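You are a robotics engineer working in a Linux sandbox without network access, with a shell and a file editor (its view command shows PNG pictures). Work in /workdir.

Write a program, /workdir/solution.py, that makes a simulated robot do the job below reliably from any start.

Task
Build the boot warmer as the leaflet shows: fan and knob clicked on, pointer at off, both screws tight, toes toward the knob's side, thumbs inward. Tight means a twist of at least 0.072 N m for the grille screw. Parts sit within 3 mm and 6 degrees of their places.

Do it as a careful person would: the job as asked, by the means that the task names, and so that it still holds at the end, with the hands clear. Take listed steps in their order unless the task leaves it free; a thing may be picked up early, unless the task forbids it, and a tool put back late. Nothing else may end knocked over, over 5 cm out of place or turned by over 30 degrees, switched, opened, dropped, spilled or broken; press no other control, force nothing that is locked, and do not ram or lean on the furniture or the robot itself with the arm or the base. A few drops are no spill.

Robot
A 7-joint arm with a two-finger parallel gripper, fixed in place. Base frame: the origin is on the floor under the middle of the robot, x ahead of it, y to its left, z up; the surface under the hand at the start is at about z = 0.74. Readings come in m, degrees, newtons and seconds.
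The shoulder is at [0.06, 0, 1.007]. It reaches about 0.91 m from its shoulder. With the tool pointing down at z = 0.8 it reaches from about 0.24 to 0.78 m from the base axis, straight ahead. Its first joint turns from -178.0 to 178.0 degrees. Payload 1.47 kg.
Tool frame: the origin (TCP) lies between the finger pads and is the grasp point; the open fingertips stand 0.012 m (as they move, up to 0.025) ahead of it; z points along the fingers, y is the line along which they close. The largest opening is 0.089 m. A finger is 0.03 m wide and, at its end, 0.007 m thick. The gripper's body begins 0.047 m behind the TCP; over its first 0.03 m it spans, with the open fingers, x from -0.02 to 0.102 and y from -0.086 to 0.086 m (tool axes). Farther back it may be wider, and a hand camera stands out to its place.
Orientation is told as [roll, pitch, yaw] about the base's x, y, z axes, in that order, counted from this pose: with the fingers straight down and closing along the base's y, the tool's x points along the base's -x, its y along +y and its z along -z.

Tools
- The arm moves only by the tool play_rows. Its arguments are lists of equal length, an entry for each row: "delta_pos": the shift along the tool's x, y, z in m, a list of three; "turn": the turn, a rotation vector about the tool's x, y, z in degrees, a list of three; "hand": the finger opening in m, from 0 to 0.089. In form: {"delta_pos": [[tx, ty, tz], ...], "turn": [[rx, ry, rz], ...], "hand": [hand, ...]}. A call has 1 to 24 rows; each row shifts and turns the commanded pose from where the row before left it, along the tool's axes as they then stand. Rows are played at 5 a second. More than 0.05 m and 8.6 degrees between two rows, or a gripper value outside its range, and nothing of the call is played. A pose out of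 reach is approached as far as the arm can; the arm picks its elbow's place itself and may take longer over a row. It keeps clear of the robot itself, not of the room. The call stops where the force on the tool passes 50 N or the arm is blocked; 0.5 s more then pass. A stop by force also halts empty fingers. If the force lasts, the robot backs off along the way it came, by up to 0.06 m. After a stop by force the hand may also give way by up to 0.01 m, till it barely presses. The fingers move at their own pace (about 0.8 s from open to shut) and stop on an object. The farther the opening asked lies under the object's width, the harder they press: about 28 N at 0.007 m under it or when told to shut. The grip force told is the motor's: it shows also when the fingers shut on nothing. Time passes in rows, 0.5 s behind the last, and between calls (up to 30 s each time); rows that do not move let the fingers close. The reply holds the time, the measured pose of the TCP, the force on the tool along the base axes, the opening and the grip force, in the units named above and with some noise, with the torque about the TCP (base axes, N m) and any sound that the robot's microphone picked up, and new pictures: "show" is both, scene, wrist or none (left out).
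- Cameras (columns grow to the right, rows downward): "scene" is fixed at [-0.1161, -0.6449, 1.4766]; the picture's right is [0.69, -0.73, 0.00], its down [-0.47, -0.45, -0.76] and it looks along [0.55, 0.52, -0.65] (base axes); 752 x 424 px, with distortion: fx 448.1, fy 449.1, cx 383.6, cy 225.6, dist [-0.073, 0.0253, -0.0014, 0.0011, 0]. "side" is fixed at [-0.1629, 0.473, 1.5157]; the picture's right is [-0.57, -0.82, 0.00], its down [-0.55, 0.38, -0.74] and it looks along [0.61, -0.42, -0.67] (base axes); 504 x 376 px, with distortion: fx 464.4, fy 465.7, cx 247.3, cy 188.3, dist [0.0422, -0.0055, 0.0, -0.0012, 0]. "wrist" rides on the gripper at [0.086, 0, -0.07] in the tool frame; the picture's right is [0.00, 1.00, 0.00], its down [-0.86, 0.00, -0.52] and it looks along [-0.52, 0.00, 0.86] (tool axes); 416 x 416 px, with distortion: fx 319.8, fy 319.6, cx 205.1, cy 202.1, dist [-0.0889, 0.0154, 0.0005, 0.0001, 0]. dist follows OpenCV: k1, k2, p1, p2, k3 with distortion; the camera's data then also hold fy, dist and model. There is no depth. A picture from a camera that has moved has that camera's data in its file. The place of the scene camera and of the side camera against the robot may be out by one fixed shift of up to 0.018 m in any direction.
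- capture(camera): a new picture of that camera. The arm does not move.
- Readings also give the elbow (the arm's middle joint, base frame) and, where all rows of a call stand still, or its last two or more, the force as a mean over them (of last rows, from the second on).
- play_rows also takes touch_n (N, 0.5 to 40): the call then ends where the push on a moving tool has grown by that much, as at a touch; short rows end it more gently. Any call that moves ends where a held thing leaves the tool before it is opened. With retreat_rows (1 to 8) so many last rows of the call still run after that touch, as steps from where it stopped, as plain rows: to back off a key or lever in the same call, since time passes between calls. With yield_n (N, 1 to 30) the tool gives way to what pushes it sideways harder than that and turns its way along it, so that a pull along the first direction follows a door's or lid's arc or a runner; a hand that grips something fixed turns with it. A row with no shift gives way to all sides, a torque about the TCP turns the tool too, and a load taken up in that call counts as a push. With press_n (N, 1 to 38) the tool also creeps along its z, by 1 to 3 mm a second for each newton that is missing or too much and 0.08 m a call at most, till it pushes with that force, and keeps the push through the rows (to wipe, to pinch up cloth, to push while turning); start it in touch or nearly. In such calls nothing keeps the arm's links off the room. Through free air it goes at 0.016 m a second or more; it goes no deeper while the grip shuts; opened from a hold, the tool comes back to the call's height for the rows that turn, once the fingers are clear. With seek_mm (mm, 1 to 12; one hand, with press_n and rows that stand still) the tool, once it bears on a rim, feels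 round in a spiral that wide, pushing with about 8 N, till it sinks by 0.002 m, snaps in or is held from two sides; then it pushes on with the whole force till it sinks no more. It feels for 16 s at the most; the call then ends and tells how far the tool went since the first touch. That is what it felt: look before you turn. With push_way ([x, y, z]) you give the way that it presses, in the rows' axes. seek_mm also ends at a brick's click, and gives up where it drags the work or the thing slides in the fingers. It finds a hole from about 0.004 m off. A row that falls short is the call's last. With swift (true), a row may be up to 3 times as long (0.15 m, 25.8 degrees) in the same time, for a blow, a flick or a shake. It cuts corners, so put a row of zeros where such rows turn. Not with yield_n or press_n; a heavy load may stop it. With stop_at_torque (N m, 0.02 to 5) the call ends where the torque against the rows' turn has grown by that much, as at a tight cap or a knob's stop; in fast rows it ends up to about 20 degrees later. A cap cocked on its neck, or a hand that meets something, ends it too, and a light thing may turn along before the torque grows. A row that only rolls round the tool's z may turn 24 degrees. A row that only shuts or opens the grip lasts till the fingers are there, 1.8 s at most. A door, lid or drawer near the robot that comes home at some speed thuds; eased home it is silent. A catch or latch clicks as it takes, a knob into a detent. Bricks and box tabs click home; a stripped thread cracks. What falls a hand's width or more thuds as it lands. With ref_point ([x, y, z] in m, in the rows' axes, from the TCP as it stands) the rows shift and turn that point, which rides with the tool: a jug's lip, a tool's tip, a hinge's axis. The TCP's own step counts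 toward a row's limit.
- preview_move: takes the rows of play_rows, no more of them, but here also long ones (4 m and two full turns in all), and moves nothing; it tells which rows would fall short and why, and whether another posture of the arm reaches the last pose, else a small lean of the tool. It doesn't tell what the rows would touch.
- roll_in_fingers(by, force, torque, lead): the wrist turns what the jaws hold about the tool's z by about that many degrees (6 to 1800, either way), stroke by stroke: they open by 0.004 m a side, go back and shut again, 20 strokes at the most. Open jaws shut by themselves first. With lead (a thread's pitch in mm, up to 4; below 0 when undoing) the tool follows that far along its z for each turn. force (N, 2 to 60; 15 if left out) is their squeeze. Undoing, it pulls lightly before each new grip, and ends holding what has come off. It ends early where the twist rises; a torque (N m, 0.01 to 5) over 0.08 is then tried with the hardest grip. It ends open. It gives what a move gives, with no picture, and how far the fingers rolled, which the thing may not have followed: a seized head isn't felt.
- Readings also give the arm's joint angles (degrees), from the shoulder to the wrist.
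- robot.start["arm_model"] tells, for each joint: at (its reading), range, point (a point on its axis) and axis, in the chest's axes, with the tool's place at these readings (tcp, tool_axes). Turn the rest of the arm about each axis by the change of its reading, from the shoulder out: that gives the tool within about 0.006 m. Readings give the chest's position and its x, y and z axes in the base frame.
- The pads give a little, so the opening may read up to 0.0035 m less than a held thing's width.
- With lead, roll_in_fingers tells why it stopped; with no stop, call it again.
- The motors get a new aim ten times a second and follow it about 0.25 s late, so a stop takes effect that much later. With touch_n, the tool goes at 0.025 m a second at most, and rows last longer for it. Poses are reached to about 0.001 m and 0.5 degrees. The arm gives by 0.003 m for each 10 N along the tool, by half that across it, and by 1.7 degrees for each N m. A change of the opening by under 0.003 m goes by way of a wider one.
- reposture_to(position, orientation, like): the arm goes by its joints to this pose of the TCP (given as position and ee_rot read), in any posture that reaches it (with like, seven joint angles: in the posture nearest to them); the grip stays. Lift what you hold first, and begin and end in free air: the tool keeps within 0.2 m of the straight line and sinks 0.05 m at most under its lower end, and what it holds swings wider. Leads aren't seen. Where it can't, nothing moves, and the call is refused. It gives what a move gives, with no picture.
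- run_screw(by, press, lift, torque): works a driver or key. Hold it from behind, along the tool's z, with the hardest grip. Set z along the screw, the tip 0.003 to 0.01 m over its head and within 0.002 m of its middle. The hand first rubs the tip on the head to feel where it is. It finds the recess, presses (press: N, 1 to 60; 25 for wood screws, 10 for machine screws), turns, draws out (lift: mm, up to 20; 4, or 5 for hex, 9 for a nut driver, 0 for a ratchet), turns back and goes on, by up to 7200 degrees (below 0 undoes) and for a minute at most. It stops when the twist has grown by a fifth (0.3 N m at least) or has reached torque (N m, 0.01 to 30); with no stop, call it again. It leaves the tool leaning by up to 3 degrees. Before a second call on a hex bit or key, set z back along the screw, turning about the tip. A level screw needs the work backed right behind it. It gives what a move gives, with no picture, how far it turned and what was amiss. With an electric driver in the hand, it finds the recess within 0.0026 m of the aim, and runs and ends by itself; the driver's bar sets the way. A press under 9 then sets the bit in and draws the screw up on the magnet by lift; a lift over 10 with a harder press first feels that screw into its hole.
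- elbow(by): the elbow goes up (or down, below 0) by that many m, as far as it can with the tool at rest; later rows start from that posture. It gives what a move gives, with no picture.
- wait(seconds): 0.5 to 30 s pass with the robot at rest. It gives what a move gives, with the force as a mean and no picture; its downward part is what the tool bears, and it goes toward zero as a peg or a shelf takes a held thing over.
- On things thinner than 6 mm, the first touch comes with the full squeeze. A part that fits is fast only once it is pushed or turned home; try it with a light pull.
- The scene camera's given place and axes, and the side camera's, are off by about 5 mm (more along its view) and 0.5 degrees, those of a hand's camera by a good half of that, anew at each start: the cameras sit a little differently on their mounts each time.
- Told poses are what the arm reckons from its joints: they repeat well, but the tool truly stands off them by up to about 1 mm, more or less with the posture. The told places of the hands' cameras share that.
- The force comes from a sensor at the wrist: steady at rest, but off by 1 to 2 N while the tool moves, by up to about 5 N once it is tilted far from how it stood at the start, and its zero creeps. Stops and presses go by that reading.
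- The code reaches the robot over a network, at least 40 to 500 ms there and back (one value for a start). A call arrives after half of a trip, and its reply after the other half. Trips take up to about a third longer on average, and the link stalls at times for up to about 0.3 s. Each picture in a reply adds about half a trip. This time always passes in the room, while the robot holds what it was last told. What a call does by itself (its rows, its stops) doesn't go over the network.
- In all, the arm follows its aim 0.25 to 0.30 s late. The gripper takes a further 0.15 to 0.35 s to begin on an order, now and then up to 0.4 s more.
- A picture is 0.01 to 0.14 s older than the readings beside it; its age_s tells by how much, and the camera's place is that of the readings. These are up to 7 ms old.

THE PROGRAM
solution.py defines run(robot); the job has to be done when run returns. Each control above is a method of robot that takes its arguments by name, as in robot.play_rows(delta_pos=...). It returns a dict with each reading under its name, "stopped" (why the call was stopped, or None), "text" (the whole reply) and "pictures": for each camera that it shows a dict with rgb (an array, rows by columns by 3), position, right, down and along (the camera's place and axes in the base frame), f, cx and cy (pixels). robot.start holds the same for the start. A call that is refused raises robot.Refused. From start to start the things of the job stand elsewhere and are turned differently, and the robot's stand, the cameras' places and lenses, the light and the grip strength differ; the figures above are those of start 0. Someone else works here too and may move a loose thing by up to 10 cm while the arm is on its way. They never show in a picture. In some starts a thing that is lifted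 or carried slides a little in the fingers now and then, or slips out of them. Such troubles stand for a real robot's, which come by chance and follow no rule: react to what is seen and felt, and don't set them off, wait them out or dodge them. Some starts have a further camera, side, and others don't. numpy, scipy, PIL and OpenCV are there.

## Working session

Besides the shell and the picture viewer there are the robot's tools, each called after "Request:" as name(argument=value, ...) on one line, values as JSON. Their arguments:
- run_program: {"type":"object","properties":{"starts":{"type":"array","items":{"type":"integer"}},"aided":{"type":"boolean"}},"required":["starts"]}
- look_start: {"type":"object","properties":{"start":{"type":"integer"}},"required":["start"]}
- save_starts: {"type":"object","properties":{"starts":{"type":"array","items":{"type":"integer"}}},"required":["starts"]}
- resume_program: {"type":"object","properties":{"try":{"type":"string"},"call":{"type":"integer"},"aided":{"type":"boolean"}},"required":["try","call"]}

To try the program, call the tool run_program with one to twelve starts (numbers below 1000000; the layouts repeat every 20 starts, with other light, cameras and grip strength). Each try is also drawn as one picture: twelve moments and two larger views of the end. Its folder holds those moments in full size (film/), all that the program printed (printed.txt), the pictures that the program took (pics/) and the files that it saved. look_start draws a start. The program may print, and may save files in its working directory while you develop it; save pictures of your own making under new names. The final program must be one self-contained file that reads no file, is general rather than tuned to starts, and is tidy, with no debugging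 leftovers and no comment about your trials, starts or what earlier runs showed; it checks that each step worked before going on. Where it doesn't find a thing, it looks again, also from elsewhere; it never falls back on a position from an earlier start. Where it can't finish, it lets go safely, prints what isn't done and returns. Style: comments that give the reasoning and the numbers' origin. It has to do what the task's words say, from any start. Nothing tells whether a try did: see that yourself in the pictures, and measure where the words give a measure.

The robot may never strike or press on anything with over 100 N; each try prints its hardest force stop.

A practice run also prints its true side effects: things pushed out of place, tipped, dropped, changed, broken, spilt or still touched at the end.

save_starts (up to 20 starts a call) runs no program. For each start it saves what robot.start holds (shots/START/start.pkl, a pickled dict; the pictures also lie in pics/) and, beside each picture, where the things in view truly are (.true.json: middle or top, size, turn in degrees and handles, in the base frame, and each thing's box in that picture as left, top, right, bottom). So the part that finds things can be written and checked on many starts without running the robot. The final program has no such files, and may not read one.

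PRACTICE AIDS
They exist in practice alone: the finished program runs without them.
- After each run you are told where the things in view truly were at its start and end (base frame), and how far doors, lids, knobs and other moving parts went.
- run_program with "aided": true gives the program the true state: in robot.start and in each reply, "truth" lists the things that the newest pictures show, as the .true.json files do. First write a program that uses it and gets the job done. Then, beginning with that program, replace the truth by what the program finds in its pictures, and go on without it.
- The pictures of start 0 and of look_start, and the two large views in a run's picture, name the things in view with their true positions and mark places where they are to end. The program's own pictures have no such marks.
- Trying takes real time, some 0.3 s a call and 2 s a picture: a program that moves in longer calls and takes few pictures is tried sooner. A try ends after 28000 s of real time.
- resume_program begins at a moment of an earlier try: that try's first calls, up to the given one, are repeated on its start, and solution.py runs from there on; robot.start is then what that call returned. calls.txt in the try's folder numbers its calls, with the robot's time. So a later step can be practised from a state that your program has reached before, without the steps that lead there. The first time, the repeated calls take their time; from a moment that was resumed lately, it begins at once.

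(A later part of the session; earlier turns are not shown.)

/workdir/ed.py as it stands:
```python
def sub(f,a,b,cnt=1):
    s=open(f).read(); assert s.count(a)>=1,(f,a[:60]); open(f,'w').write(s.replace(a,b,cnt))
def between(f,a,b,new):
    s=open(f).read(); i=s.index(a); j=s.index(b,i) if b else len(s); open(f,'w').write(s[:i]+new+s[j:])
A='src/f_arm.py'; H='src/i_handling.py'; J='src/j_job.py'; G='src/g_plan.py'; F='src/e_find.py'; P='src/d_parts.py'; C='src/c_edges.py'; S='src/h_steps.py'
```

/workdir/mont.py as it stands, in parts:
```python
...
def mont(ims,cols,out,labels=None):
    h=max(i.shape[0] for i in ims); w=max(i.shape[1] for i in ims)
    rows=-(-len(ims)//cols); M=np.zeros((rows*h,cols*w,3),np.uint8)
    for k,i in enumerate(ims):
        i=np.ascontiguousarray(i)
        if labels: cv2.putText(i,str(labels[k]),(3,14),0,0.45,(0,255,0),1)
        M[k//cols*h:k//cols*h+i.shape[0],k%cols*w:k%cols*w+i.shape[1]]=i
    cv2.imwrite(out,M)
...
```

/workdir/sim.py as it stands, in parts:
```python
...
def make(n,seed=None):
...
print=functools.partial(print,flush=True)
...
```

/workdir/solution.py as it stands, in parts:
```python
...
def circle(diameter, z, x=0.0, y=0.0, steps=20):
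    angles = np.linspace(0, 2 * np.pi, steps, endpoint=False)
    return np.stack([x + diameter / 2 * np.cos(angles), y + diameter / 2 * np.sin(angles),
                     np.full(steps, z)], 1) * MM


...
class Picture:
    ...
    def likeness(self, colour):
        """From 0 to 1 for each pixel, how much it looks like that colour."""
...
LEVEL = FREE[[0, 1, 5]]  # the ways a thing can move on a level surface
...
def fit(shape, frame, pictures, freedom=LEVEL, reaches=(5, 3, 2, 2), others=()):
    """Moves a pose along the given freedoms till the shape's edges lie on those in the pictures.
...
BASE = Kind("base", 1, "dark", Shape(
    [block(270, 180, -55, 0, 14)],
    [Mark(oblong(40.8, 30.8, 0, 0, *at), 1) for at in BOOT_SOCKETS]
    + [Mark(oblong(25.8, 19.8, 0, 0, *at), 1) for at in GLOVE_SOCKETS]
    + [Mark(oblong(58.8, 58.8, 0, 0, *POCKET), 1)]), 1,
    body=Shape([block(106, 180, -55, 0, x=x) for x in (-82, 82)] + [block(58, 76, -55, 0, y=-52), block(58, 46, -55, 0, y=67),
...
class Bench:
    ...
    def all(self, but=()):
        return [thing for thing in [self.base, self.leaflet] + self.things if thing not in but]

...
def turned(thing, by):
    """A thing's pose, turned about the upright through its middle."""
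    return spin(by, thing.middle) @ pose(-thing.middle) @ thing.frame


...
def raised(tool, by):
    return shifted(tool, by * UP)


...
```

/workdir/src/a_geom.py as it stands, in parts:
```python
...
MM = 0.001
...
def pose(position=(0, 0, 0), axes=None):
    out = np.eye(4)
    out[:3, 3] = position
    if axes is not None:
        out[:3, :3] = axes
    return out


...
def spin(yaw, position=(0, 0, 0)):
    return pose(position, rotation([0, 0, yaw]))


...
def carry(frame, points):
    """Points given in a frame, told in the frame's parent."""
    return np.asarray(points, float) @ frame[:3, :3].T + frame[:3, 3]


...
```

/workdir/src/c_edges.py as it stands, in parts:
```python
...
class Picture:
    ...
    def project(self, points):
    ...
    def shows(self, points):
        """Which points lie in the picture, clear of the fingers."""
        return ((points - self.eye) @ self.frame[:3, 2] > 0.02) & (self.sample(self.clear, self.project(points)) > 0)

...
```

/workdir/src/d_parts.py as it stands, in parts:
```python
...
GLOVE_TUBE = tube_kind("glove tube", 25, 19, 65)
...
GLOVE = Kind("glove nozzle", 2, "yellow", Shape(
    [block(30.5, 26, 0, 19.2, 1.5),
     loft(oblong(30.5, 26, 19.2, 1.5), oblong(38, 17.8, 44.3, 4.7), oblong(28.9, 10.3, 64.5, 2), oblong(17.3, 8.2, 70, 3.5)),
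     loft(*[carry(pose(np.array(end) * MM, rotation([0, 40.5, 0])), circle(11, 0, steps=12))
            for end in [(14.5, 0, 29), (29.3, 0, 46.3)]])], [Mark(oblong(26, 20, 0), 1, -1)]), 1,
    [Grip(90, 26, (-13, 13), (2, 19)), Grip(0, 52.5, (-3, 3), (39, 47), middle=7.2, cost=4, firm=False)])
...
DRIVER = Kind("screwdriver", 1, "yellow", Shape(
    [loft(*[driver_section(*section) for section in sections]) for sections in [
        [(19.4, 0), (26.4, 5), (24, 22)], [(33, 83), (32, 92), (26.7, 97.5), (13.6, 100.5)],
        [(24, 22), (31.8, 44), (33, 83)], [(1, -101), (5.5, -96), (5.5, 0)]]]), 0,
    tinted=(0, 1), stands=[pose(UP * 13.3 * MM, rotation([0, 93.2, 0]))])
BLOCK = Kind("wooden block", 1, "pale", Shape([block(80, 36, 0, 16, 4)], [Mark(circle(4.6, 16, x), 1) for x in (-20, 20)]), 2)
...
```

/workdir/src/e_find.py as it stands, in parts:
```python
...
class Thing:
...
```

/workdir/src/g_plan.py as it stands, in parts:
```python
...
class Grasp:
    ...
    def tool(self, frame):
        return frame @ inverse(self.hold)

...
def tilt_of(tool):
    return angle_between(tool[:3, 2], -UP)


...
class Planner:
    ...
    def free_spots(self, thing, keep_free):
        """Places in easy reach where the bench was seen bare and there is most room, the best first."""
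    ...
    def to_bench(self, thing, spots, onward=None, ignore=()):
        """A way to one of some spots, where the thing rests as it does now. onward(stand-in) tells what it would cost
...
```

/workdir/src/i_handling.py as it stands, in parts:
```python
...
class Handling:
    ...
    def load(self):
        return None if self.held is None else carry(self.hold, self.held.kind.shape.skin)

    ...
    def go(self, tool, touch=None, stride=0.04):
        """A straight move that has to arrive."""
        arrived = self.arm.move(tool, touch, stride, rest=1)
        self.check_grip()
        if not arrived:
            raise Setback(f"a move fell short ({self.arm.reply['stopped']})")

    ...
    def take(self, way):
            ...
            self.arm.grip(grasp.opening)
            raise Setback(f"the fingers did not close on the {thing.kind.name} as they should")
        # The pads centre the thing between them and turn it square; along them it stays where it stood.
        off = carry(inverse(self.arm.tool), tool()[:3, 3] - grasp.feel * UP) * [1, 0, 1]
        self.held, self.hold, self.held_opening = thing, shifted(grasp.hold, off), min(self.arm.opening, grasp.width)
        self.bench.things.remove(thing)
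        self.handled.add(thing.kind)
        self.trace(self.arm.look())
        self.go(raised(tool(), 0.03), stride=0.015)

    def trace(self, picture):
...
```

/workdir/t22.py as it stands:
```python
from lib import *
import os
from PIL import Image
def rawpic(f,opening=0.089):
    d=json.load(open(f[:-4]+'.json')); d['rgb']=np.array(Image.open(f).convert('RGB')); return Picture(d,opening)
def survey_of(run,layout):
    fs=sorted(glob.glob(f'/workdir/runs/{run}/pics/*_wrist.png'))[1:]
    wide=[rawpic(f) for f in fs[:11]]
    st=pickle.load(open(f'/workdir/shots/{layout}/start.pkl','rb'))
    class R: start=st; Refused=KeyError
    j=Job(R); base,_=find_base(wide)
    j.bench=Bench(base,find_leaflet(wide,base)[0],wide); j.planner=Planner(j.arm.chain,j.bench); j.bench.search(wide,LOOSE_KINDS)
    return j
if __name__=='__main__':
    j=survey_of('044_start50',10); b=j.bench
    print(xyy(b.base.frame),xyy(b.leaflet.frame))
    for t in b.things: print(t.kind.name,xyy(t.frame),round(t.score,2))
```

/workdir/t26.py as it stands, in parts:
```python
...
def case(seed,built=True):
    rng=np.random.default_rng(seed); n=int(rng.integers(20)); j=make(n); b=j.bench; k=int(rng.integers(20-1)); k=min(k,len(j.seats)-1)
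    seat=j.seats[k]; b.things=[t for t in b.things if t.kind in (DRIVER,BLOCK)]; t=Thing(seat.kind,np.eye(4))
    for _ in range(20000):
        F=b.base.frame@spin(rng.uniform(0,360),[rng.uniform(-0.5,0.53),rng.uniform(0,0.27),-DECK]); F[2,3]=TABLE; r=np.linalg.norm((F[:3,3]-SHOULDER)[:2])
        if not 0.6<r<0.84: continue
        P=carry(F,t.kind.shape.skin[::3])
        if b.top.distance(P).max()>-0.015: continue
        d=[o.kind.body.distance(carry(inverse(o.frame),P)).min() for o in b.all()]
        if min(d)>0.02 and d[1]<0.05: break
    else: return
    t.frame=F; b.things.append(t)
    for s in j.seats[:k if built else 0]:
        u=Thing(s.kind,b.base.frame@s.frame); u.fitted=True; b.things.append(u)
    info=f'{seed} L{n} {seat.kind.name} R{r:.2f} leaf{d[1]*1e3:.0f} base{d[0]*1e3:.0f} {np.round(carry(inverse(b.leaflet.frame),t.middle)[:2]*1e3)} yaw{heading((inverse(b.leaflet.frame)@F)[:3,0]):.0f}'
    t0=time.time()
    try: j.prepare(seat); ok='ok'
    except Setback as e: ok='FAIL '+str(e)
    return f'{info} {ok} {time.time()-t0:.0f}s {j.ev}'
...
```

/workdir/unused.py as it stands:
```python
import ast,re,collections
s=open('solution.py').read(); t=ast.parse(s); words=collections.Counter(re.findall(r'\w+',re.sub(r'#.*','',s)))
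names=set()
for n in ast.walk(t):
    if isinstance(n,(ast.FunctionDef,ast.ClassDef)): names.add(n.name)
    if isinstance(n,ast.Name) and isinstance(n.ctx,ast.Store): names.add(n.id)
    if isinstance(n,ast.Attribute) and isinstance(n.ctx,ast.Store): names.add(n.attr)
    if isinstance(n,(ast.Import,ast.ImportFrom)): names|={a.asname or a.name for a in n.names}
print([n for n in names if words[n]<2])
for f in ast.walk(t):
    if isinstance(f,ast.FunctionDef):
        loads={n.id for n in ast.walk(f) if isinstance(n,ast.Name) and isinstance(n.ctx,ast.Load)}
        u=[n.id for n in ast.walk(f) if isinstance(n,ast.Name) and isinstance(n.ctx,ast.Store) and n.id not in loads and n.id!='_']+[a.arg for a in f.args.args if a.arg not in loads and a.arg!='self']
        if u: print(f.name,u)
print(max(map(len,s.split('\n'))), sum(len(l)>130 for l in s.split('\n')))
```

```bash
cd /workdir && cat > t27.py <<'EOF'
from sim import *
for seed in range(10):
    rng=np.random.default_rng(seed); j=make(10); b=j.bench
    tube=[t for t in b.things if t.kind is GLOVE_TUBE and t.frame[1,3]>0.6][0]
    b.things=[t for t in b.things if t.kind in (DRIVER,BLOCK,GLOVE)]+[tube]
    for s in j.seats[:15]:
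        t=Thing(s.kind,b.base.frame@s.frame); t.fitted=True; b.things.append(t)
    tube.frame=tube.frame@spin(rng.normal()*3,[*rng.normal(size=2)*2*MM,0]); b.leaflet.frame=b.leaflet.frame@spin(rng.normal()*0.5,[*rng.normal(size=2)*3*MM,0])
    w=j.planner.to_bench(tube,j.free_spots(tube))
    print(seed,w.skew,round(w.cost,1),w.grasp and (round(tilt_of(w.grasp.tool(tube.frame))),round(w.grasp.gap*1e3,1)),end='; ')
EOF
sed -e 's/if min(d)>0.02 and d\[1\]<0.05/if min(d)>0.008 and d[1]<0.022/' t26.py > t28.py
export OMP_NUM_THREADS=1 OPENBLAS_NUM_THREADS=1; (timeout 200 python3 t28.py 0 60 > /tmp/a.txt 2>&1 & python3 t27.py; timeout 150 python3 t28.py 100 150 > /tmp/b.txt 2>&1; wait); echo; cat /tmp/a.txt /tmp/b.txt > /tmp/c.txt; wc -l < /tmp/c.txt; grep -c shift /tmp/c.txt; grep -E 'FAIL|drag|Error' /tmp/c.txt | cut -c1-190
```

```text
0 -24 11.4 (25, np.float64(4.6)); 1 -12 9.0 (25, np.float64(5.5)); 2 -12 8.6 (25, np.float64(5.5)); 3 24 15.8 (45, np.float64(6.1)); 4 36 17.2 (35, np.float64(7.1)); 5 -24 11.2 (25, np.float64(6.1)); 6 -12 11.9 (25, np.float64(5.5)); 7 -24 12.0 (25, np.float64(4.6)); 8 -24 23.3 (63, np.float64(4.6)); 9 -24 11.8 (25, np.float64(4.6)); 
110
22
101 L6 glove nozzle R0.78 leaf8 base130 [242.  47.] yaw63 FAIL no way to take glove nozzle 17s [] | bare: FAIL
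122 L17 glove tube R0.82 leaf20 base159 [-243.   92.] yaw-83 FAIL no way to take glove tube 7s [] | bare: FAIL
```

```bash
cd /workdir && python3 - <<'EOF'
from ed import *
sub(H,"        self.go(raised(tool(), 0.03), stride=0.015)\n","        above, thing.frame = raised(tool(), 0.03), turned(thing, way.skew)\n        self.go(above, stride=0.015)\n")
EOF
grep -n "def grips" -A4 src/i_handling.py | cut -c1-150; grep -n "held_opening" src/*.py | cut -c1-170; python3 build.py final; grep -c '.\{131,\}' solution.py; python3 unused.py | head -1; cp solution.py sol_v46.py
```

```text
164:    def grips(self):
165-        """The fingers are asked to shut well under the thing's width, so they close in when it is lost."""
166-        return self.arm.opening > self.held_opening - max(2.5 * MM, 0.15 * min(self.held_opening, 0.035))
167-
168-    def check_grip(self):
src/i_handling.py:38:        self.held_opening = 0.0
src/i_handling.py:166:        return self.arm.opening > self.held_opening - max(2.5 * MM, 0.15 * min(self.held_opening, 0.035))
src/i_handling.py:238:        self.held, self.hold, self.held_opening = thing, shifted(grasp.hold, off), min(self.arm.opening, grasp.width)
src/i_handling.py:254:        closing, pads = tool[:3, 1], (tip_depth(self.held_opening) - 8 * MM) * UP
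src/i_handling.py:281:        self.arm.grip(max(self.held_opening, self.arm.opening) + 2 * gap)
src/j_job.py:315:        self.held_opening, self.fruitless = self.arm.opening, 0
2555 lines
0
[]
```

Request:
run_program(starts=[70,52,53,54])

```text
start 70: the program ran to its end; ended at 2034 s after 1123 calls; force stops 0; side effects: none; picture: runs/046_start70/film.png
truly, at the start (base frame, m): filter pad middle [0.666, 0.29, 0.748], turned 76.0 degrees; fan grille middle [0.61, 0.191, 0.752], turned -146.0 degrees; scent pod middle [0.317, 0.183, 0.758], turned 138.0 degrees; boot tube middle [0.366, 0.606, 0.795], turned 8.0 degrees; drip collar middle [0.275, 0.622, 0.746], turned 129.0 degrees; boot nozzle middle [0.248, 0.508, 0.77], turned -23.0 degrees; glove tube middle [0.219, 0.38, 0.772], turned 157.0 degrees; glove nozzle middle [0.734, 0.017, 0.775], turned 65.0 degrees; scent pod middle [0.135, 0.488, 0.758], turned 96.0 degrees; boot tube middle [0.38, 0.678, 0.795], turned -34.0 degrees; drip collar middle [0.184, 0.705, 0.746], turned 168.0 degrees; boot nozzle middle [0.046, 0.545, 0.77], turned -33.0 degrees; glove tube middle [0.458, 0.681, 0.772], turned -27.0 degrees; glove nozzle middle [0.775, 0.17, 0.775], turned -145.0 degrees; fan wheel middle [0.52, 0.005, 0.752], turned 11.0 degrees; grille screw middle [0.527, 0.17, 0.75], turned -109.0 degrees
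truly, at the end (base frame, m): filter pad middle [0.445, 0.374, 0.795], turned 45.0 degrees; fan grille middle [0.445, 0.374, 0.807], turned 135.0 degrees; scent pod middle [0.406, 0.465, 0.782], turned 135.0 degrees; boot tube middle [0.405, 0.465, 0.831], turned -45.0 degrees; drip collar middle [0.405, 0.465, 0.801], turned -45.0 degrees; boot nozzle middle [0.524, 0.323, 0.897], turned -45.0 degrees; glove tube middle [0.341, 0.401, 0.805], turned -45.0 degrees; glove nozzle middle [0.468, 0.274, 0.857], turned 135.0 degrees; scent pod middle [0.535, 0.335, 0.782], turned -45.0 degrees; boot tube middle [0.535, 0.334, 0.831], turned -45.0 degrees; drip collar middle [0.535, 0.334, 0.801], turned 135.0 degrees; boot nozzle middle [0.393, 0.454, 0.897], turned -45.0 degrees; glove tube middle [0.471, 0.27, 0.805], turned 135.0 degrees; glove nozzle middle [0.346, 0.397, 0.857], turned -45.0 degrees; fan wheel middle [0.445, 0.374, 0.772], turned -45.0 degrees; grille screw middle [0.413, 0.343, 0.793], turned 41.0 degrees
fitted: fan wheel
fitted: filter pad
fitted: grille
fitted: screw
fitted: screw
setback: a screw did not go down as it was turned
setback: the screwdriver had slid too far in the fingers
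tightened: screw
tightened: screw
fitted: knob
fitted: scent pod
fitted: scent pod
fitted: boot tube
fitted: boot tube
fitted: drip collar
fitted: drip collar
fitted: boot nozzle
fitted: boot nozzle
fitted: glove tube
setback: no free way was found
fitted: glove tube
fitted: glove nozzle
fitted: glove nozzle

start 52: the program ran to its end; ended at 1595 s after 1153 calls; force stops 0; side effects: none; picture: runs/046_start52/film.png
truly, at the start (base frame, m): filter pad middle [0.609, -0.066, 0.748], turned -103.0 degrees; fan grille middle [0.619, 0.113, 0.752], turned -41.0 degrees; scent pod middle [0.299, 0.303, 0.758], turned -6.0 degrees; boot tube middle [0.213, 0.577, 0.795], turned 76.0 degrees; drip collar middle [0.357, 0.476, 0.746], turned 117.0 degrees; boot nozzle middle [0.428, 0.537, 0.77], turned 162.0 degrees; glove tube middle [0.342, 0.562, 0.772], turned -35.0 degrees; glove nozzle middle [0.7, 0.205, 0.775], turned -107.0 degrees; scent pod middle [0.174, 0.344, 0.758], turned 22.0 degrees; boot tube middle [0.103, 0.501, 0.795], turned -40.0 degrees; drip collar middle [0.098, 0.421, 0.746], turned 125.0 degrees; boot nozzle middle [0.254, 0.384, 0.77], turned 69.0 degrees; glove tube middle [0.506, 0.616, 0.772], turned 71.0 degrees; glove nozzle middle [0.752, -0.042, 0.775], turned 24.0 degrees; fan wheel middle [0.495, 0.058, 0.752], turned -38.0 degrees; grille screw middle [0.669, 0.054, 0.757], turned -51.0 degrees
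truly, at the end (base frame, m): filter pad middle [0.514, 0.303, 0.795], turned -136.0 degrees; fan grille middle [0.514, 0.304, 0.807], turned -47.0 degrees; scent pod middle [0.604, 0.264, 0.782], turned -45.0 degrees; boot tube middle [0.474, 0.394, 0.831], turned -45.0 degrees; drip collar middle [0.474, 0.394, 0.801], turned -45.0 degrees; boot nozzle middle [0.593, 0.251, 0.897], turned -44.0 degrees; glove tube middle [0.41, 0.33, 0.805], turned 135.0 degrees; glove nozzle middle [0.535, 0.204, 0.857], turned 135.0 degrees; scent pod middle [0.475, 0.394, 0.782], turned -44.0 degrees; boot tube middle [0.604, 0.263, 0.831], turned -45.0 degrees; drip collar middle [0.605, 0.263, 0.801], turned -45.0 degrees; boot nozzle middle [0.462, 0.383, 0.897], turned -45.0 degrees; glove tube middle [0.54, 0.2, 0.805], turned -45.0 degrees; glove nozzle middle [0.413, 0.327, 0.857], turned -45.0 degrees; fan wheel middle [0.514, 0.303, 0.772], turned -105.0 degrees; grille screw middle [0.483, 0.272, 0.793], turned -82.0 degrees
fitted: fan wheel
fitted: filter pad
fitted: grille
fitted: screw
fitted: screw
setback: a screw did not go down as it was turned
tightened: screw
tightened: screw
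fitted: knob
fitted: scent pod
fitted: scent pod
fitted: boot tube
fitted: boot tube
fitted: drip collar
fitted: drip collar
fitted: boot nozzle
fitted: boot nozzle
fitted: glove tube
fitted: glove tube
fitted: glove nozzle
fitted: glove nozzle

start 53: the program ran to its end; ended at 1676 s after 1035 calls; force stops 0; side effects: none; picture: runs/046_start53/film.png
truly, at the start (base frame, m): filter pad middle [0.544, -0.383, 0.748], turned 173.0 degrees; fan grille middle [0.478, -0.262, 0.752], turned -81.0 degrees; scent pod middle [0.562, 0.305, 0.758], turned -167.0 degrees; boot tube middle [0.477, 0.196, 0.795], turned -111.0 degrees; drip collar middle [0.637, 0.419, 0.746], turned 76.0 degrees; boot nozzle middle [0.414, 0.328, 0.77], turned 175.0 degrees; glove tube middle [0.659, 0.117, 0.772], turned -145.0 degrees; glove nozzle middle [0.654, -0.199, 0.775], turned 20.0 degrees; scent pod middle [0.319, 0.191, 0.758], turned -81.0 degrees; boot tube middle [0.562, 0.231, 0.795], turned 124.0 degrees; drip collar middle [0.739, 0.331, 0.746], turned -135.0 degrees; boot nozzle middle [0.358, 0.457, 0.77], turned -89.0 degrees; glove tube middle [0.383, 0.104, 0.772], turned -42.0 degrees; glove nozzle middle [0.635, -0.48, 0.775], turned -88.0 degrees; fan wheel middle [0.313, -0.267, 0.752], turned -14.0 degrees; grille screw middle [0.376, -0.45, 0.75], turned 29.0 degrees
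truly, at the end (base frame, m): filter pad middle [0.529, -0.05, 0.795], turned 90.0 degrees; fan grille middle [0.529, -0.049, 0.807], turned -90.0 degrees; scent pod middle [0.564, 0.042, 0.782], turned 90.0 degrees; boot tube middle [0.565, 0.041, 0.831], turned -90.0 degrees; drip collar middle [0.564, 0.042, 0.801], turned 89.0 degrees; boot nozzle middle [0.547, -0.142, 0.897], turned -90.0 degrees; glove tube middle [0.474, 0.042, 0.805], turned -91.0 degrees; glove nozzle middle [0.473, -0.135, 0.857], turned 90.0 degrees; scent pod middle [0.565, -0.142, 0.782], turned -90.0 degrees; boot tube middle [0.564, -0.142, 0.831], turned 90.0 degrees; drip collar middle [0.564, -0.142, 0.801], turned 90.0 degrees; boot nozzle middle [0.549, 0.041, 0.897], turned -90.0 degrees; glove tube middle [0.473, -0.141, 0.805], turned 90.0 degrees; glove nozzle middle [0.474, 0.036, 0.857], turned -91.0 degrees; fan wheel middle [0.528, -0.05, 0.772], turned -60.0 degrees; grille screw middle [0.572, -0.05, 0.793], turned 104.0 degrees
fitted: fan wheel
fitted: filter pad
setback: the fingers did not close on the grille as they should
fitted: grille
fitted: screw
fitted: screw
tightened: screw
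tightened: screw
fitted: knob
fitted: scent pod
fitted: scent pod
fitted: boot tube
fitted: boot tube
fitted: drip collar
fitted: drip collar
fitted: boot nozzle
fitted: boot nozzle
fitted: glove tube
fitted: glove tube
fitted: glove nozzle
fitted: glove nozzle

start 54: the program ran to its end; ended at 1815 s after 1019 calls; force stops 0; side effects: none; picture: runs/046_start54/film.png
truly, at the start (base frame, m): filter pad middle [0.421, -0.345, 0.748], turned -2.0 degrees; fan grille middle [0.799, -0.375, 0.752], turned -147.0 degrees; scent pod middle [0.451, 0.185, 0.758], turned 91.0 degrees; boot tube middle [0.652, 0.219, 0.795], turned 148.0 degrees; drip collar middle [0.525, 0.109, 0.746], turned -85.0 degrees; boot nozzle middle [0.595, 0.12, 0.77], turned 1.0 degrees; glove tube middle [0.469, 0.31, 0.772], turned 122.0 degrees; glove nozzle middle [0.525, -0.483, 0.775], turned -128.0 degrees; scent pod middle [0.51, 0.176, 0.758], turned 159.0 degrees; boot tube middle [0.447, 0.097, 0.795], turned 51.0 degrees; drip collar middle [0.745, 0.339, 0.746], turned 153.0 degrees; boot nozzle middle [0.692, 0.13, 0.77], turned -143.0 degrees; glove tube middle [0.76, -0.004, 0.772], turned 177.0 degrees; glove nozzle middle [0.7, -0.385, 0.775], turned -54.0 degrees; fan wheel middle [0.442, -0.25, 0.752], turned 2.0 degrees; grille screw middle [0.538, -0.383, 0.75], turned -142.0 degrees
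truly, at the end (base frame, m): filter pad middle [0.629, -0.101, 0.795], turned -90.0 degrees; fan grille middle [0.629, -0.102, 0.807], turned -90.0 degrees; scent pod middle [0.664, -0.192, 0.782], turned 90.0 degrees; boot tube middle [0.665, -0.192, 0.831], turned 90.0 degrees; drip collar middle [0.665, -0.009, 0.801], turned -90.0 degrees; boot nozzle middle [0.649, -0.191, 0.897], turned -90.0 degrees; glove tube middle [0.574, -0.008, 0.805], turned -90.0 degrees; glove nozzle middle [0.573, -0.186, 0.857], turned 90.0 degrees; scent pod middle [0.665, -0.008, 0.782], turned 90.0 degrees; boot tube middle [0.665, -0.008, 0.831], turned 90.0 degrees; drip collar middle [0.664, -0.193, 0.801], turned 90.0 degrees; boot nozzle middle [0.649, -0.008, 0.897], turned -90.0 degrees; glove tube middle [0.574, -0.192, 0.805], turned 90.0 degrees; glove nozzle middle [0.574, -0.013, 0.857], turned -90.0 degrees; fan wheel middle [0.629, -0.1, 0.772], turned 0.0 degrees; grille screw middle [0.585, -0.1, 0.793], turned -80.0 degrees
fitted: fan wheel
fitted: filter pad
setback: no free way was found
fitted: grille
fitted: screw
fitted: screw
tightened: screw
tightened: screw
setback: the fingers did not close on the knob as they should
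fitted: knob
fitted: scent pod
fitted: scent pod
fitted: boot tube
fitted: boot tube
fitted: drip collar
fitted: drip collar
fitted: boot nozzle
fitted: boot nozzle
fitted: glove tube
fitted: glove tube
fitted: glove nozzle
setback: no free way was found
fitted: glove nozzle
```

```bash
cd /workdir && ls runs/046_start70/film | tr '\n' ' '; cat > ends.py <<'EOF'
from t22 import *
ims=[];names=[]
for run in sys.argv[1:]:
    fs=sorted(glob.glob(f'runs/{run}/pics/*_wrist.png'))
    # the last pictures that show the knob from above
    best=None
    for f in fs[-14:]:
        p=rawpic(f); n=int(run.split('start')[1])%20; B=pickle.load(open('layouts.p','rb'))[n]['base']
        if n in (8,9,10,11): B=B@pose([0,0,0])
        pts=carry(B,np.array([[0,-66,20],[0,-29,5],[0,59,5],[-45,-66,0]])*MM)
        s=p.shows(pts).sum()+0.1*(-p.frame[2,2])+1e-4*int(os.path.basename(f).split('_')[0])/100
        if best is None or s>best[0]: best=(s,p,pts)
    _,p,pts=best; c=p.project(pts[1]); h=105; k=420/2/h
    ims.append(cv2.warpAffine(gam(p.rgb,0.7)[...,::-1].copy(),np.array([[k,0,210-k*c[0]],[0,k,210-k*c[1]]]),(420,420),flags=cv2.INTER_CUBIC)); names.append(run)
for run in sys.argv[1:]:
    im=cv2.imread(f'runs/{run}/film.png')[620:980,130:560]; ims.append(cv2.resize(im,(420,420))); names.append(run)
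mont(ims,len(sys.argv)-1,'v/a.png',names)
EOF
sed -i "s#fs=sorted(glob.glob(f'runs/{run}/pics/\*_wrist.png'))#fs=sorted(glob.glob(f'runs/{run}/pics/*_wrist.png'),key=lambda f:int(os.path.basename(f).split('_')[0]))#" ends.py; python3 ends.py 046_start70 046_start52 046_start53 046_start54
```

```text
00_0s.png 01_46s.png 02_106s.png 03_207s.png 04_321s.png 05_490s.png 06_674s.png 07_831s.png 08_1022s.png 09_1398s.png 10_1722s.png 11_2034s.png 
```

View /workdir/v/a.png

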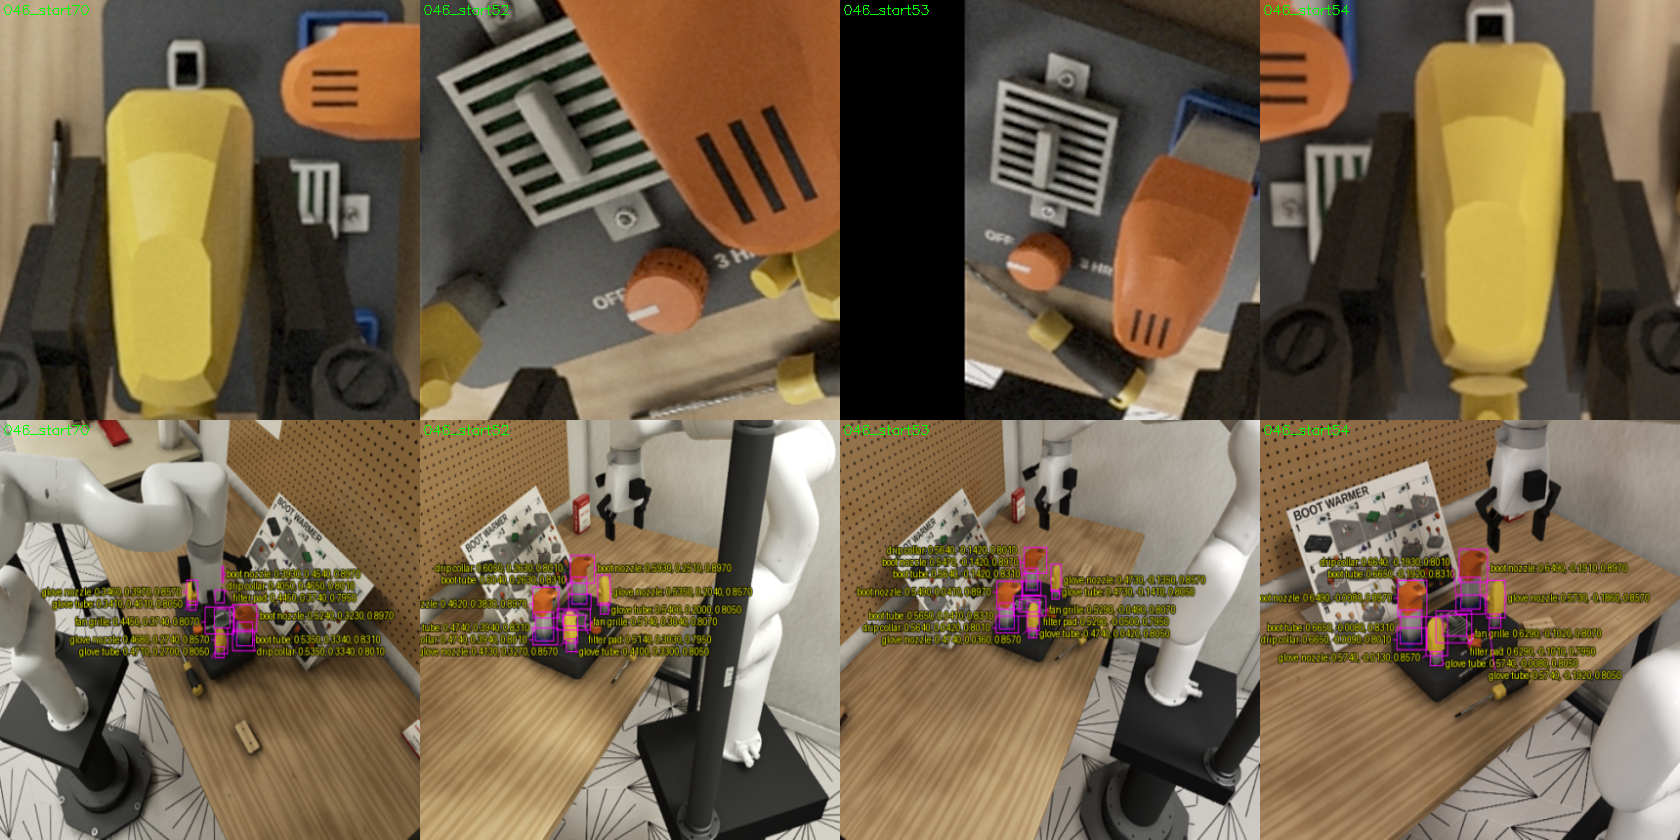

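```bash
cd /workdir && cat > ends.py <<'EOF'
from t22 import *
L=pickle.load(open('layouts.p','rb')); ims=[];names=[]
for run in sys.argv[1:]:
    fs=sorted(glob.glob(f'runs/{run}/pics/*_wrist.png'),key=lambda f:int(os.path.basename(f).split('_')[0])); B=L[int(run.split('start')[1])%20]['base']; C=[]
    for f in fs[-75:]:
        p=rawpic(f); pts=carry(B,np.array([[0,-66,20],[0,-29,5],[0,59,5],[-35,-66,0]])*MM)
        if not p.shows(pts).all() or -p.frame[2,2]<0.6: continue
        ring=p.project(carry(B,circle(20,20,0,-66))).round().astype(int).clip(0,415); o=p.likeness('orange')[ring[:,1],ring[:,0]].mean()
        far=p.project(carry(B,np.array([[0,-29,5],[0,59,5],[-35,-66,0],[0,15,12]])*MM)).round().astype(int).clip(0,415)
        hid=sum(p.likeness(c)[far[:,1],far[:,0]].sum() for c in ('orange','yellow','blue','purple'))
        if o>0.6 and hid<0.5: C.append((np.linalg.norm(p.eye-pts[1]),p,f))
    _,p,f=min(C,key=lambda c:c[0]); F,_=fit(BASE.shape,B,[p],LEVEL,(10,6,4,3,2),[])
    out=[]
    for z,box in ((20,(-45,45,-95,-45)),(5,(-45,45,-45,-15)),(5,(-45,45,44,74))):
        X,Y=np.meshgrid(np.arange(box[0],box[1],0.25),np.arange(box[3],box[2],-0.25)); u=p.project(carry(F,np.c_[X.ravel(),Y.ravel(),np.full(X.size,z)]*MM)).reshape(*X.shape,2).astype(np.float32)
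        out.append(cv2.remap(gam(p.rgb,0.75)[...,::-1].copy(),u[...,0],u[...,1],cv2.INTER_CUBIC))
    ims.append(np.vstack(out[::-1])); names.append(run)
mont(ims,4,'v/a.png',names)
EOF
python3 ends.py 046_start70 046_start52 046_start53 046_start54; cmp solution.py sol_v46.py
```

```text
(no output)
```

View /workdir/v/a.png

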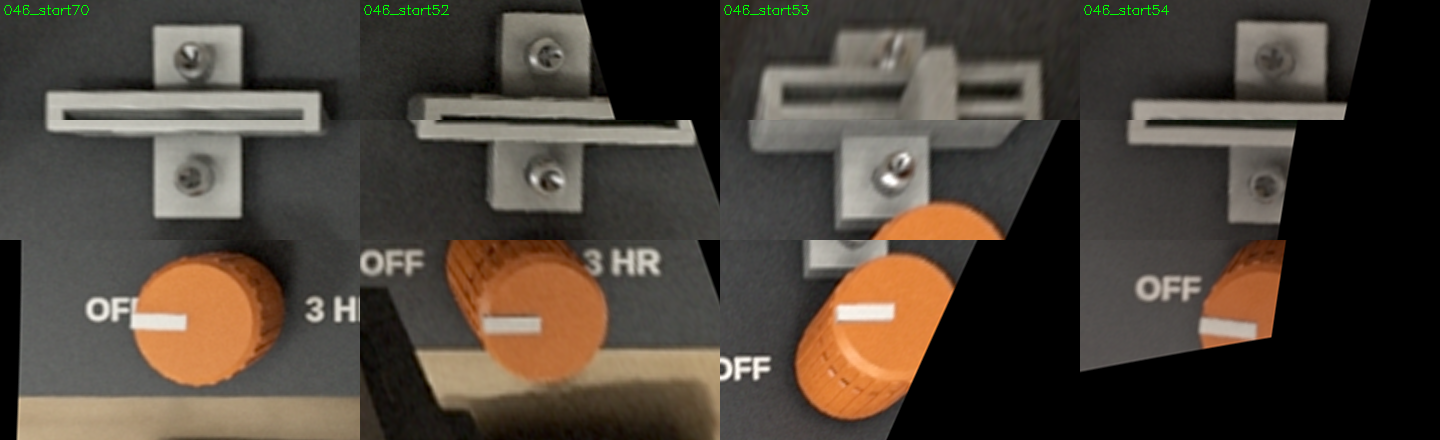

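Request:
run_program(starts=[55,56,57,58])

```text
start 55: the program ran to its end; ended at 1549 s after 1082 calls; force stops 0; side effects: none; picture: runs/047_start55/film.png
truly, at the start (base frame, m): filter pad middle [0.391, -0.363, 0.748], turned 169.0 degrees; fan grille middle [0.463, -0.261, 0.752], turned -95.0 degrees; scent pod middle [0.564, 0.268, 0.758], turned -22.0 degrees; boot tube middle [0.581, 0.17, 0.795], turned -174.0 degrees; drip collar middle [0.835, 0.255, 0.746], turned 136.0 degrees; boot nozzle middle [0.414, 0.333, 0.77], turned 42.0 degrees; glove tube middle [0.521, 0.34, 0.772], turned -160.0 degrees; glove nozzle middle [0.659, -0.489, 0.775], turned 22.0 degrees; scent pod middle [0.447, 0.215, 0.758], turned -126.0 degrees; boot tube middle [0.717, 0.04, 0.795], turned -119.0 degrees; drip collar middle [0.713, 0.296, 0.746], turned 119.0 degrees; boot nozzle middle [0.395, 0.132, 0.77], turned 70.0 degrees; glove tube middle [0.642, 0.116, 0.772], turned -90.0 degrees; glove nozzle middle [0.353, -0.281, 0.775], turned 111.0 degrees; fan wheel middle [0.684, -0.284, 0.752], turned -146.0 degrees; grille screw middle [0.539, -0.415, 0.75], turned 63.0 degrees
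truly, at the end (base frame, m): filter pad middle [0.579, -0.049, 0.795], turned 90.0 degrees; fan grille middle [0.579, -0.049, 0.807], turned -90.0 degrees; scent pod middle [0.614, 0.042, 0.782], turned -90.0 degrees; boot tube middle [0.614, 0.043, 0.831], turned 90.0 degrees; drip collar middle [0.613, -0.141, 0.801], turned 90.0 degrees; boot nozzle middle [0.598, 0.043, 0.897], turned -90.0 degrees; glove tube middle [0.524, 0.043, 0.805], turned -90.0 degrees; glove nozzle middle [0.523, -0.135, 0.857], turned 90.0 degrees; scent pod middle [0.614, -0.142, 0.782], turned -91.0 degrees; boot tube middle [0.613, -0.141, 0.831], turned -91.0 degrees; drip collar middle [0.615, 0.042, 0.801], turned 90.0 degrees; boot nozzle middle [0.597, -0.141, 0.897], turned -91.0 degrees; glove tube middle [0.523, -0.141, 0.805], turned 90.0 degrees; glove nozzle middle [0.524, 0.038, 0.857], turned -90.0 degrees; fan wheel middle [0.578, -0.05, 0.772], turned -180.0 degrees; grille screw middle [0.534, -0.049, 0.793], turned -1.0 degrees
fitted: fan wheel
fitted: filter pad
fitted: grille
fitted: screw
fitted: screw
tightened: screw
setback: a screw did not go down as it was turned
tightened: screw
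fitted: knob
fitted: scent pod
fitted: scent pod
fitted: boot tube
fitted: boot tube
fitted: drip collar
setback: the fingers did not close on the drip collar as they should
fitted: drip collar
fitted: boot nozzle
fitted: boot nozzle
fitted: glove tube
fitted: glove tube
fitted: glove nozzle
fitted: glove nozzle

start 56: the program ran to its end; ended at 1729 s after 1097 calls; force stops 0; side effects: none; picture: runs/047_start56/film.png
truly, at the start (base frame, m): filter pad middle [0.652, 0.176, 0.748], turned 123.0 degrees; fan grille middle [0.47, 0.099, 0.752], turned -69.0 degrees; scent pod middle [0.035, 0.633, 0.758], turned 107.0 degrees; boot tube middle [0.128, 0.562, 0.795], turned 64.0 degrees; drip collar middle [0.165, 0.418, 0.746], turned 120.0 degrees; boot nozzle middle [0.216, 0.644, 0.77], turned 158.0 degrees; glove tube middle [0.073, 0.406, 0.772], turned -142.0 degrees; glove nozzle middle [0.563, 0.442, 0.775], turned -8.0 degrees; scent pod middle [0.279, 0.584, 0.758], turned -20.0 degrees; boot tube middle [0.192, 0.521, 0.795], turned -116.0 degrees; drip collar middle [0.264, 0.491, 0.746], turned 160.0 degrees; boot nozzle middle [0.383, 0.756, 0.77], turned 20.0 degrees; glove tube middle [0.485, 0.508, 0.772], turned -167.0 degrees; glove nozzle middle [0.726, 0.085, 0.775], turned -27.0 degrees; fan wheel middle [0.531, -0.053, 0.752], turned 42.0 degrees; grille screw middle [0.544, 0.167, 0.75], turned -144.0 degrees
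truly, at the end (base frame, m): filter pad middle [0.444, 0.374, 0.795], turned 45.0 degrees; fan grille middle [0.443, 0.374, 0.807], turned -45.0 degrees; scent pod middle [0.405, 0.464, 0.782], turned -45.0 degrees; boot tube middle [0.534, 0.334, 0.831], turned -45.0 degrees; drip collar middle [0.534, 0.335, 0.801], turned -45.0 degrees; boot nozzle middle [0.394, 0.454, 0.897], turned -46.0 degrees; glove tube middle [0.34, 0.401, 0.805], turned -45.0 degrees; glove nozzle middle [0.466, 0.274, 0.857], turned 134.0 degrees; scent pod middle [0.534, 0.334, 0.782], turned -45.0 degrees; boot tube middle [0.405, 0.465, 0.831], turned 135.0 degrees; drip collar middle [0.405, 0.465, 0.801], turned -45.0 degrees; boot nozzle middle [0.523, 0.324, 0.897], turned -45.0 degrees; glove tube middle [0.47, 0.27, 0.805], turned -46.0 degrees; glove nozzle middle [0.344, 0.398, 0.857], turned -45.0 degrees; fan wheel middle [0.444, 0.374, 0.772], turned 45.0 degrees; grille screw middle [0.413, 0.343, 0.793], turned 160.0 degrees
fitted: fan wheel
fitted: filter pad
fitted: grille
fitted: screw
fitted: screw
tightened: screw
tightened: screw
fitted: knob
fitted: scent pod
fitted: scent pod
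fitted: boot tube
fitted: boot tube
fitted: drip collar
fitted: drip collar
fitted: boot nozzle
setback: no free way was found
setback: no free way was found
fitted: boot nozzle
fitted: glove tube
fitted: glove tube
fitted: glove nozzle
fitted: glove nozzle

start 57: the program ran to its end; ended at 1758 s after 1040 calls; force stops 0; side effects: none; picture: runs/047_start57/film.png
truly, at the start (base frame, m): filter pad middle [0.829, 0.133, 0.748], turned -67.0 degrees; fan grille middle [0.519, 0.233, 0.752], turned -57.0 degrees; scent pod middle [0.014, 0.653, 0.758], turned -158.0 degrees; boot tube middle [0.353, 0.702, 0.795], turned 59.0 degrees; drip collar middle [0.193, 0.529, 0.746], turned -68.0 degrees; boot nozzle middle [0.282, 0.573, 0.77], turned 138.0 degrees; glove tube middle [0.227, 0.61, 0.772], turned -153.0 degrees; glove nozzle middle [0.68, 0.204, 0.775], turned 36.0 degrees; scent pod middle [0.23, 0.791, 0.758], turned 71.0 degrees; boot tube middle [0.117, 0.647, 0.795], turned 149.0 degrees; drip collar middle [0.017, 0.512, 0.746], turned 43.0 degrees; boot nozzle middle [0.224, 0.683, 0.77], turned -49.0 degrees; glove tube middle [0.101, 0.402, 0.772], turned -49.0 degrees; glove nozzle middle [0.681, -0.03, 0.775], turned 139.0 degrees; fan wheel middle [0.616, 0.282, 0.752], turned 139.0 degrees; grille screw middle [0.489, 0.126, 0.75], turned 41.0 degrees
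truly, at the end (base frame, m): filter pad middle [0.408, 0.409, 0.795], turned -45.0 degrees; fan grille middle [0.409, 0.409, 0.807], turned -45.0 degrees; scent pod middle [0.37, 0.499, 0.782], turned 135.0 degrees; boot tube middle [0.499, 0.369, 0.831], turned -46.0 degrees; drip collar middle [0.499, 0.369, 0.801], turned 136.0 degrees; boot nozzle middle [0.358, 0.488, 0.897], turned -46.0 degrees; glove tube middle [0.435, 0.305, 0.805], turned 135.0 degrees; glove nozzle middle [0.431, 0.309, 0.857], turned 134.0 degrees; scent pod middle [0.499, 0.369, 0.782], turned -45.0 degrees; boot tube middle [0.37, 0.499, 0.831], turned 135.0 degrees; drip collar middle [0.37, 0.499, 0.801], turned -44.0 degrees; boot nozzle middle [0.488, 0.358, 0.897], turned -45.0 degrees; glove tube middle [0.305, 0.435, 0.805], turned 135.0 degrees; glove nozzle middle [0.309, 0.431, 0.857], turned -45.0 degrees; fan wheel middle [0.409, 0.409, 0.772], turned 46.0 degrees; grille screw middle [0.378, 0.378, 0.793], turned -21.0 degrees
setback: the fingers did not close on the fan wheel as they should
fitted: fan wheel
fitted: filter pad
fitted: grille
fitted: screw
fitted: screw
tightened: screw
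tightened: screw
fitted: knob
fitted: scent pod
fitted: scent pod
fitted: boot tube
fitted: boot tube
fitted: drip collar
fitted: drip collar
fitted: boot nozzle
fitted: boot nozzle
fitted: glove tube
fitted: glove tube
fitted: glove nozzle
setback: the glove nozzle did not stay in its place
fitted: glove nozzle

start 58: the program ran to its end; ended at 1998 s after 1148 calls; force stops 0; side effects: none; picture: runs/047_start58/film.png
truly, at the start (base frame, m): filter pad middle [0.688, -0.114, 0.748], turned 5.0 degrees; fan grille middle [0.539, 0.167, 0.752], turned 130.0 degrees; scent pod middle [0.379, 0.595, 0.758], turned 179.0 degrees; boot tube middle [0.58, 0.448, 0.795], turned -63.0 degrees; drip collar middle [0.203, 0.505, 0.746], turned -79.0 degrees; boot nozzle middle [0.129, 0.429, 0.77], turned -154.0 degrees; glove tube middle [0.277, 0.599, 0.772], turned -73.0 degrees; glove nozzle middle [0.656, 0.353, 0.775], turned 112.0 degrees; scent pod middle [0.103, 0.567, 0.758], turned -108.0 degrees; boot tube middle [0.166, 0.62, 0.795], turned 123.0 degrees; drip collar middle [0.063, 0.725, 0.746], turned 169.0 degrees; boot nozzle middle [0.361, 0.754, 0.77], turned 112.0 degrees; glove tube middle [0.051, 0.526, 0.772], turned -85.0 degrees; glove nozzle middle [0.488, 0.058, 0.775], turned -90.0 degrees; fan wheel middle [0.72, 0.129, 0.752], turned -46.0 degrees; grille screw middle [0.709, 0.196, 0.75], turned -97.0 degrees
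truly, at the end (base frame, m): filter pad middle [0.444, 0.374, 0.795], turned 45.0 degrees; fan grille middle [0.444, 0.375, 0.807], turned 134.0 degrees; scent pod middle [0.535, 0.334, 0.782], turned 135.0 degrees; boot tube middle [0.535, 0.335, 0.831], turned -45.0 degrees; drip collar middle [0.405, 0.465, 0.801], turned 135.0 degrees; boot nozzle middle [0.394, 0.453, 0.897], turned -45.0 degrees; glove tube middle [0.34, 0.4, 0.805], turned -45.0 degrees; glove nozzle middle [0.344, 0.397, 0.857], turned -45.0 degrees; scent pod middle [0.405, 0.464, 0.782], turned 135.0 degrees; boot tube middle [0.405, 0.465, 0.831], turned 135.0 degrees; drip collar middle [0.535, 0.334, 0.801], turned 135.0 degrees; boot nozzle middle [0.523, 0.324, 0.897], turned -45.0 degrees; glove tube middle [0.471, 0.271, 0.805], turned -45.0 degrees; glove nozzle middle [0.467, 0.275, 0.857], turned 135.0 degrees; fan wheel middle [0.444, 0.374, 0.772], turned -105.0 degrees; grille screw middle [0.413, 0.343, 0.793], turned -132.0 degrees
fitted: fan wheel
setback: the fingers did not close on the filter pad as they should
fitted: filter pad
fitted: grille
fitted: screw
fitted: screw
tightened: screw
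setback: a screw did not go down as it was turned
tightened: screw
fitted: knob
fitted: scent pod
fitted: scent pod
fitted: boot tube
setback: a move fell short (None)
setback: a move fell short (None)
fitted: boot tube
fitted: drip collar
fitted: drip collar
fitted: boot nozzle
fitted: boot nozzle
setback: a move fell short (None)
setback: a move fell short (None)
fitted: glove tube
fitted: glove tube
fitted: glove nozzle
fitted: glove nozzle
```

```bash
cd /workdir; python3 ends.py 047_start55 047_start56 047_start57 047_start58; cp v/a.png v/b.png; python3 - <<'EOF'
from t22 import *
fs=sorted(glob.glob('runs/047_start57/pics/*_wrist.png'),key=lambda f:int(os.path.basename(f).split('_')[0]))[-24:]
mont([cv2.resize(gam(rawpic(f).rgb,0.8)[...,::-1].copy(),(200,200),interpolation=cv2.INTER_AREA) for f in fs],8,'v/a.png',[os.path.basename(f).split('_')[0] for f in fs])
a,b=cv2.imread('v/a.png'),cv2.imread('v/b.png'); b=cv2.resize(b,(a.shape[1],int(b.shape[0]*a.shape[1]/b.shape[1]))); cv2.imwrite('v/a.png',np.vstack([b,a]))
EOF
cmp solution.py sol_v46.py
```

```text
(no output)
```

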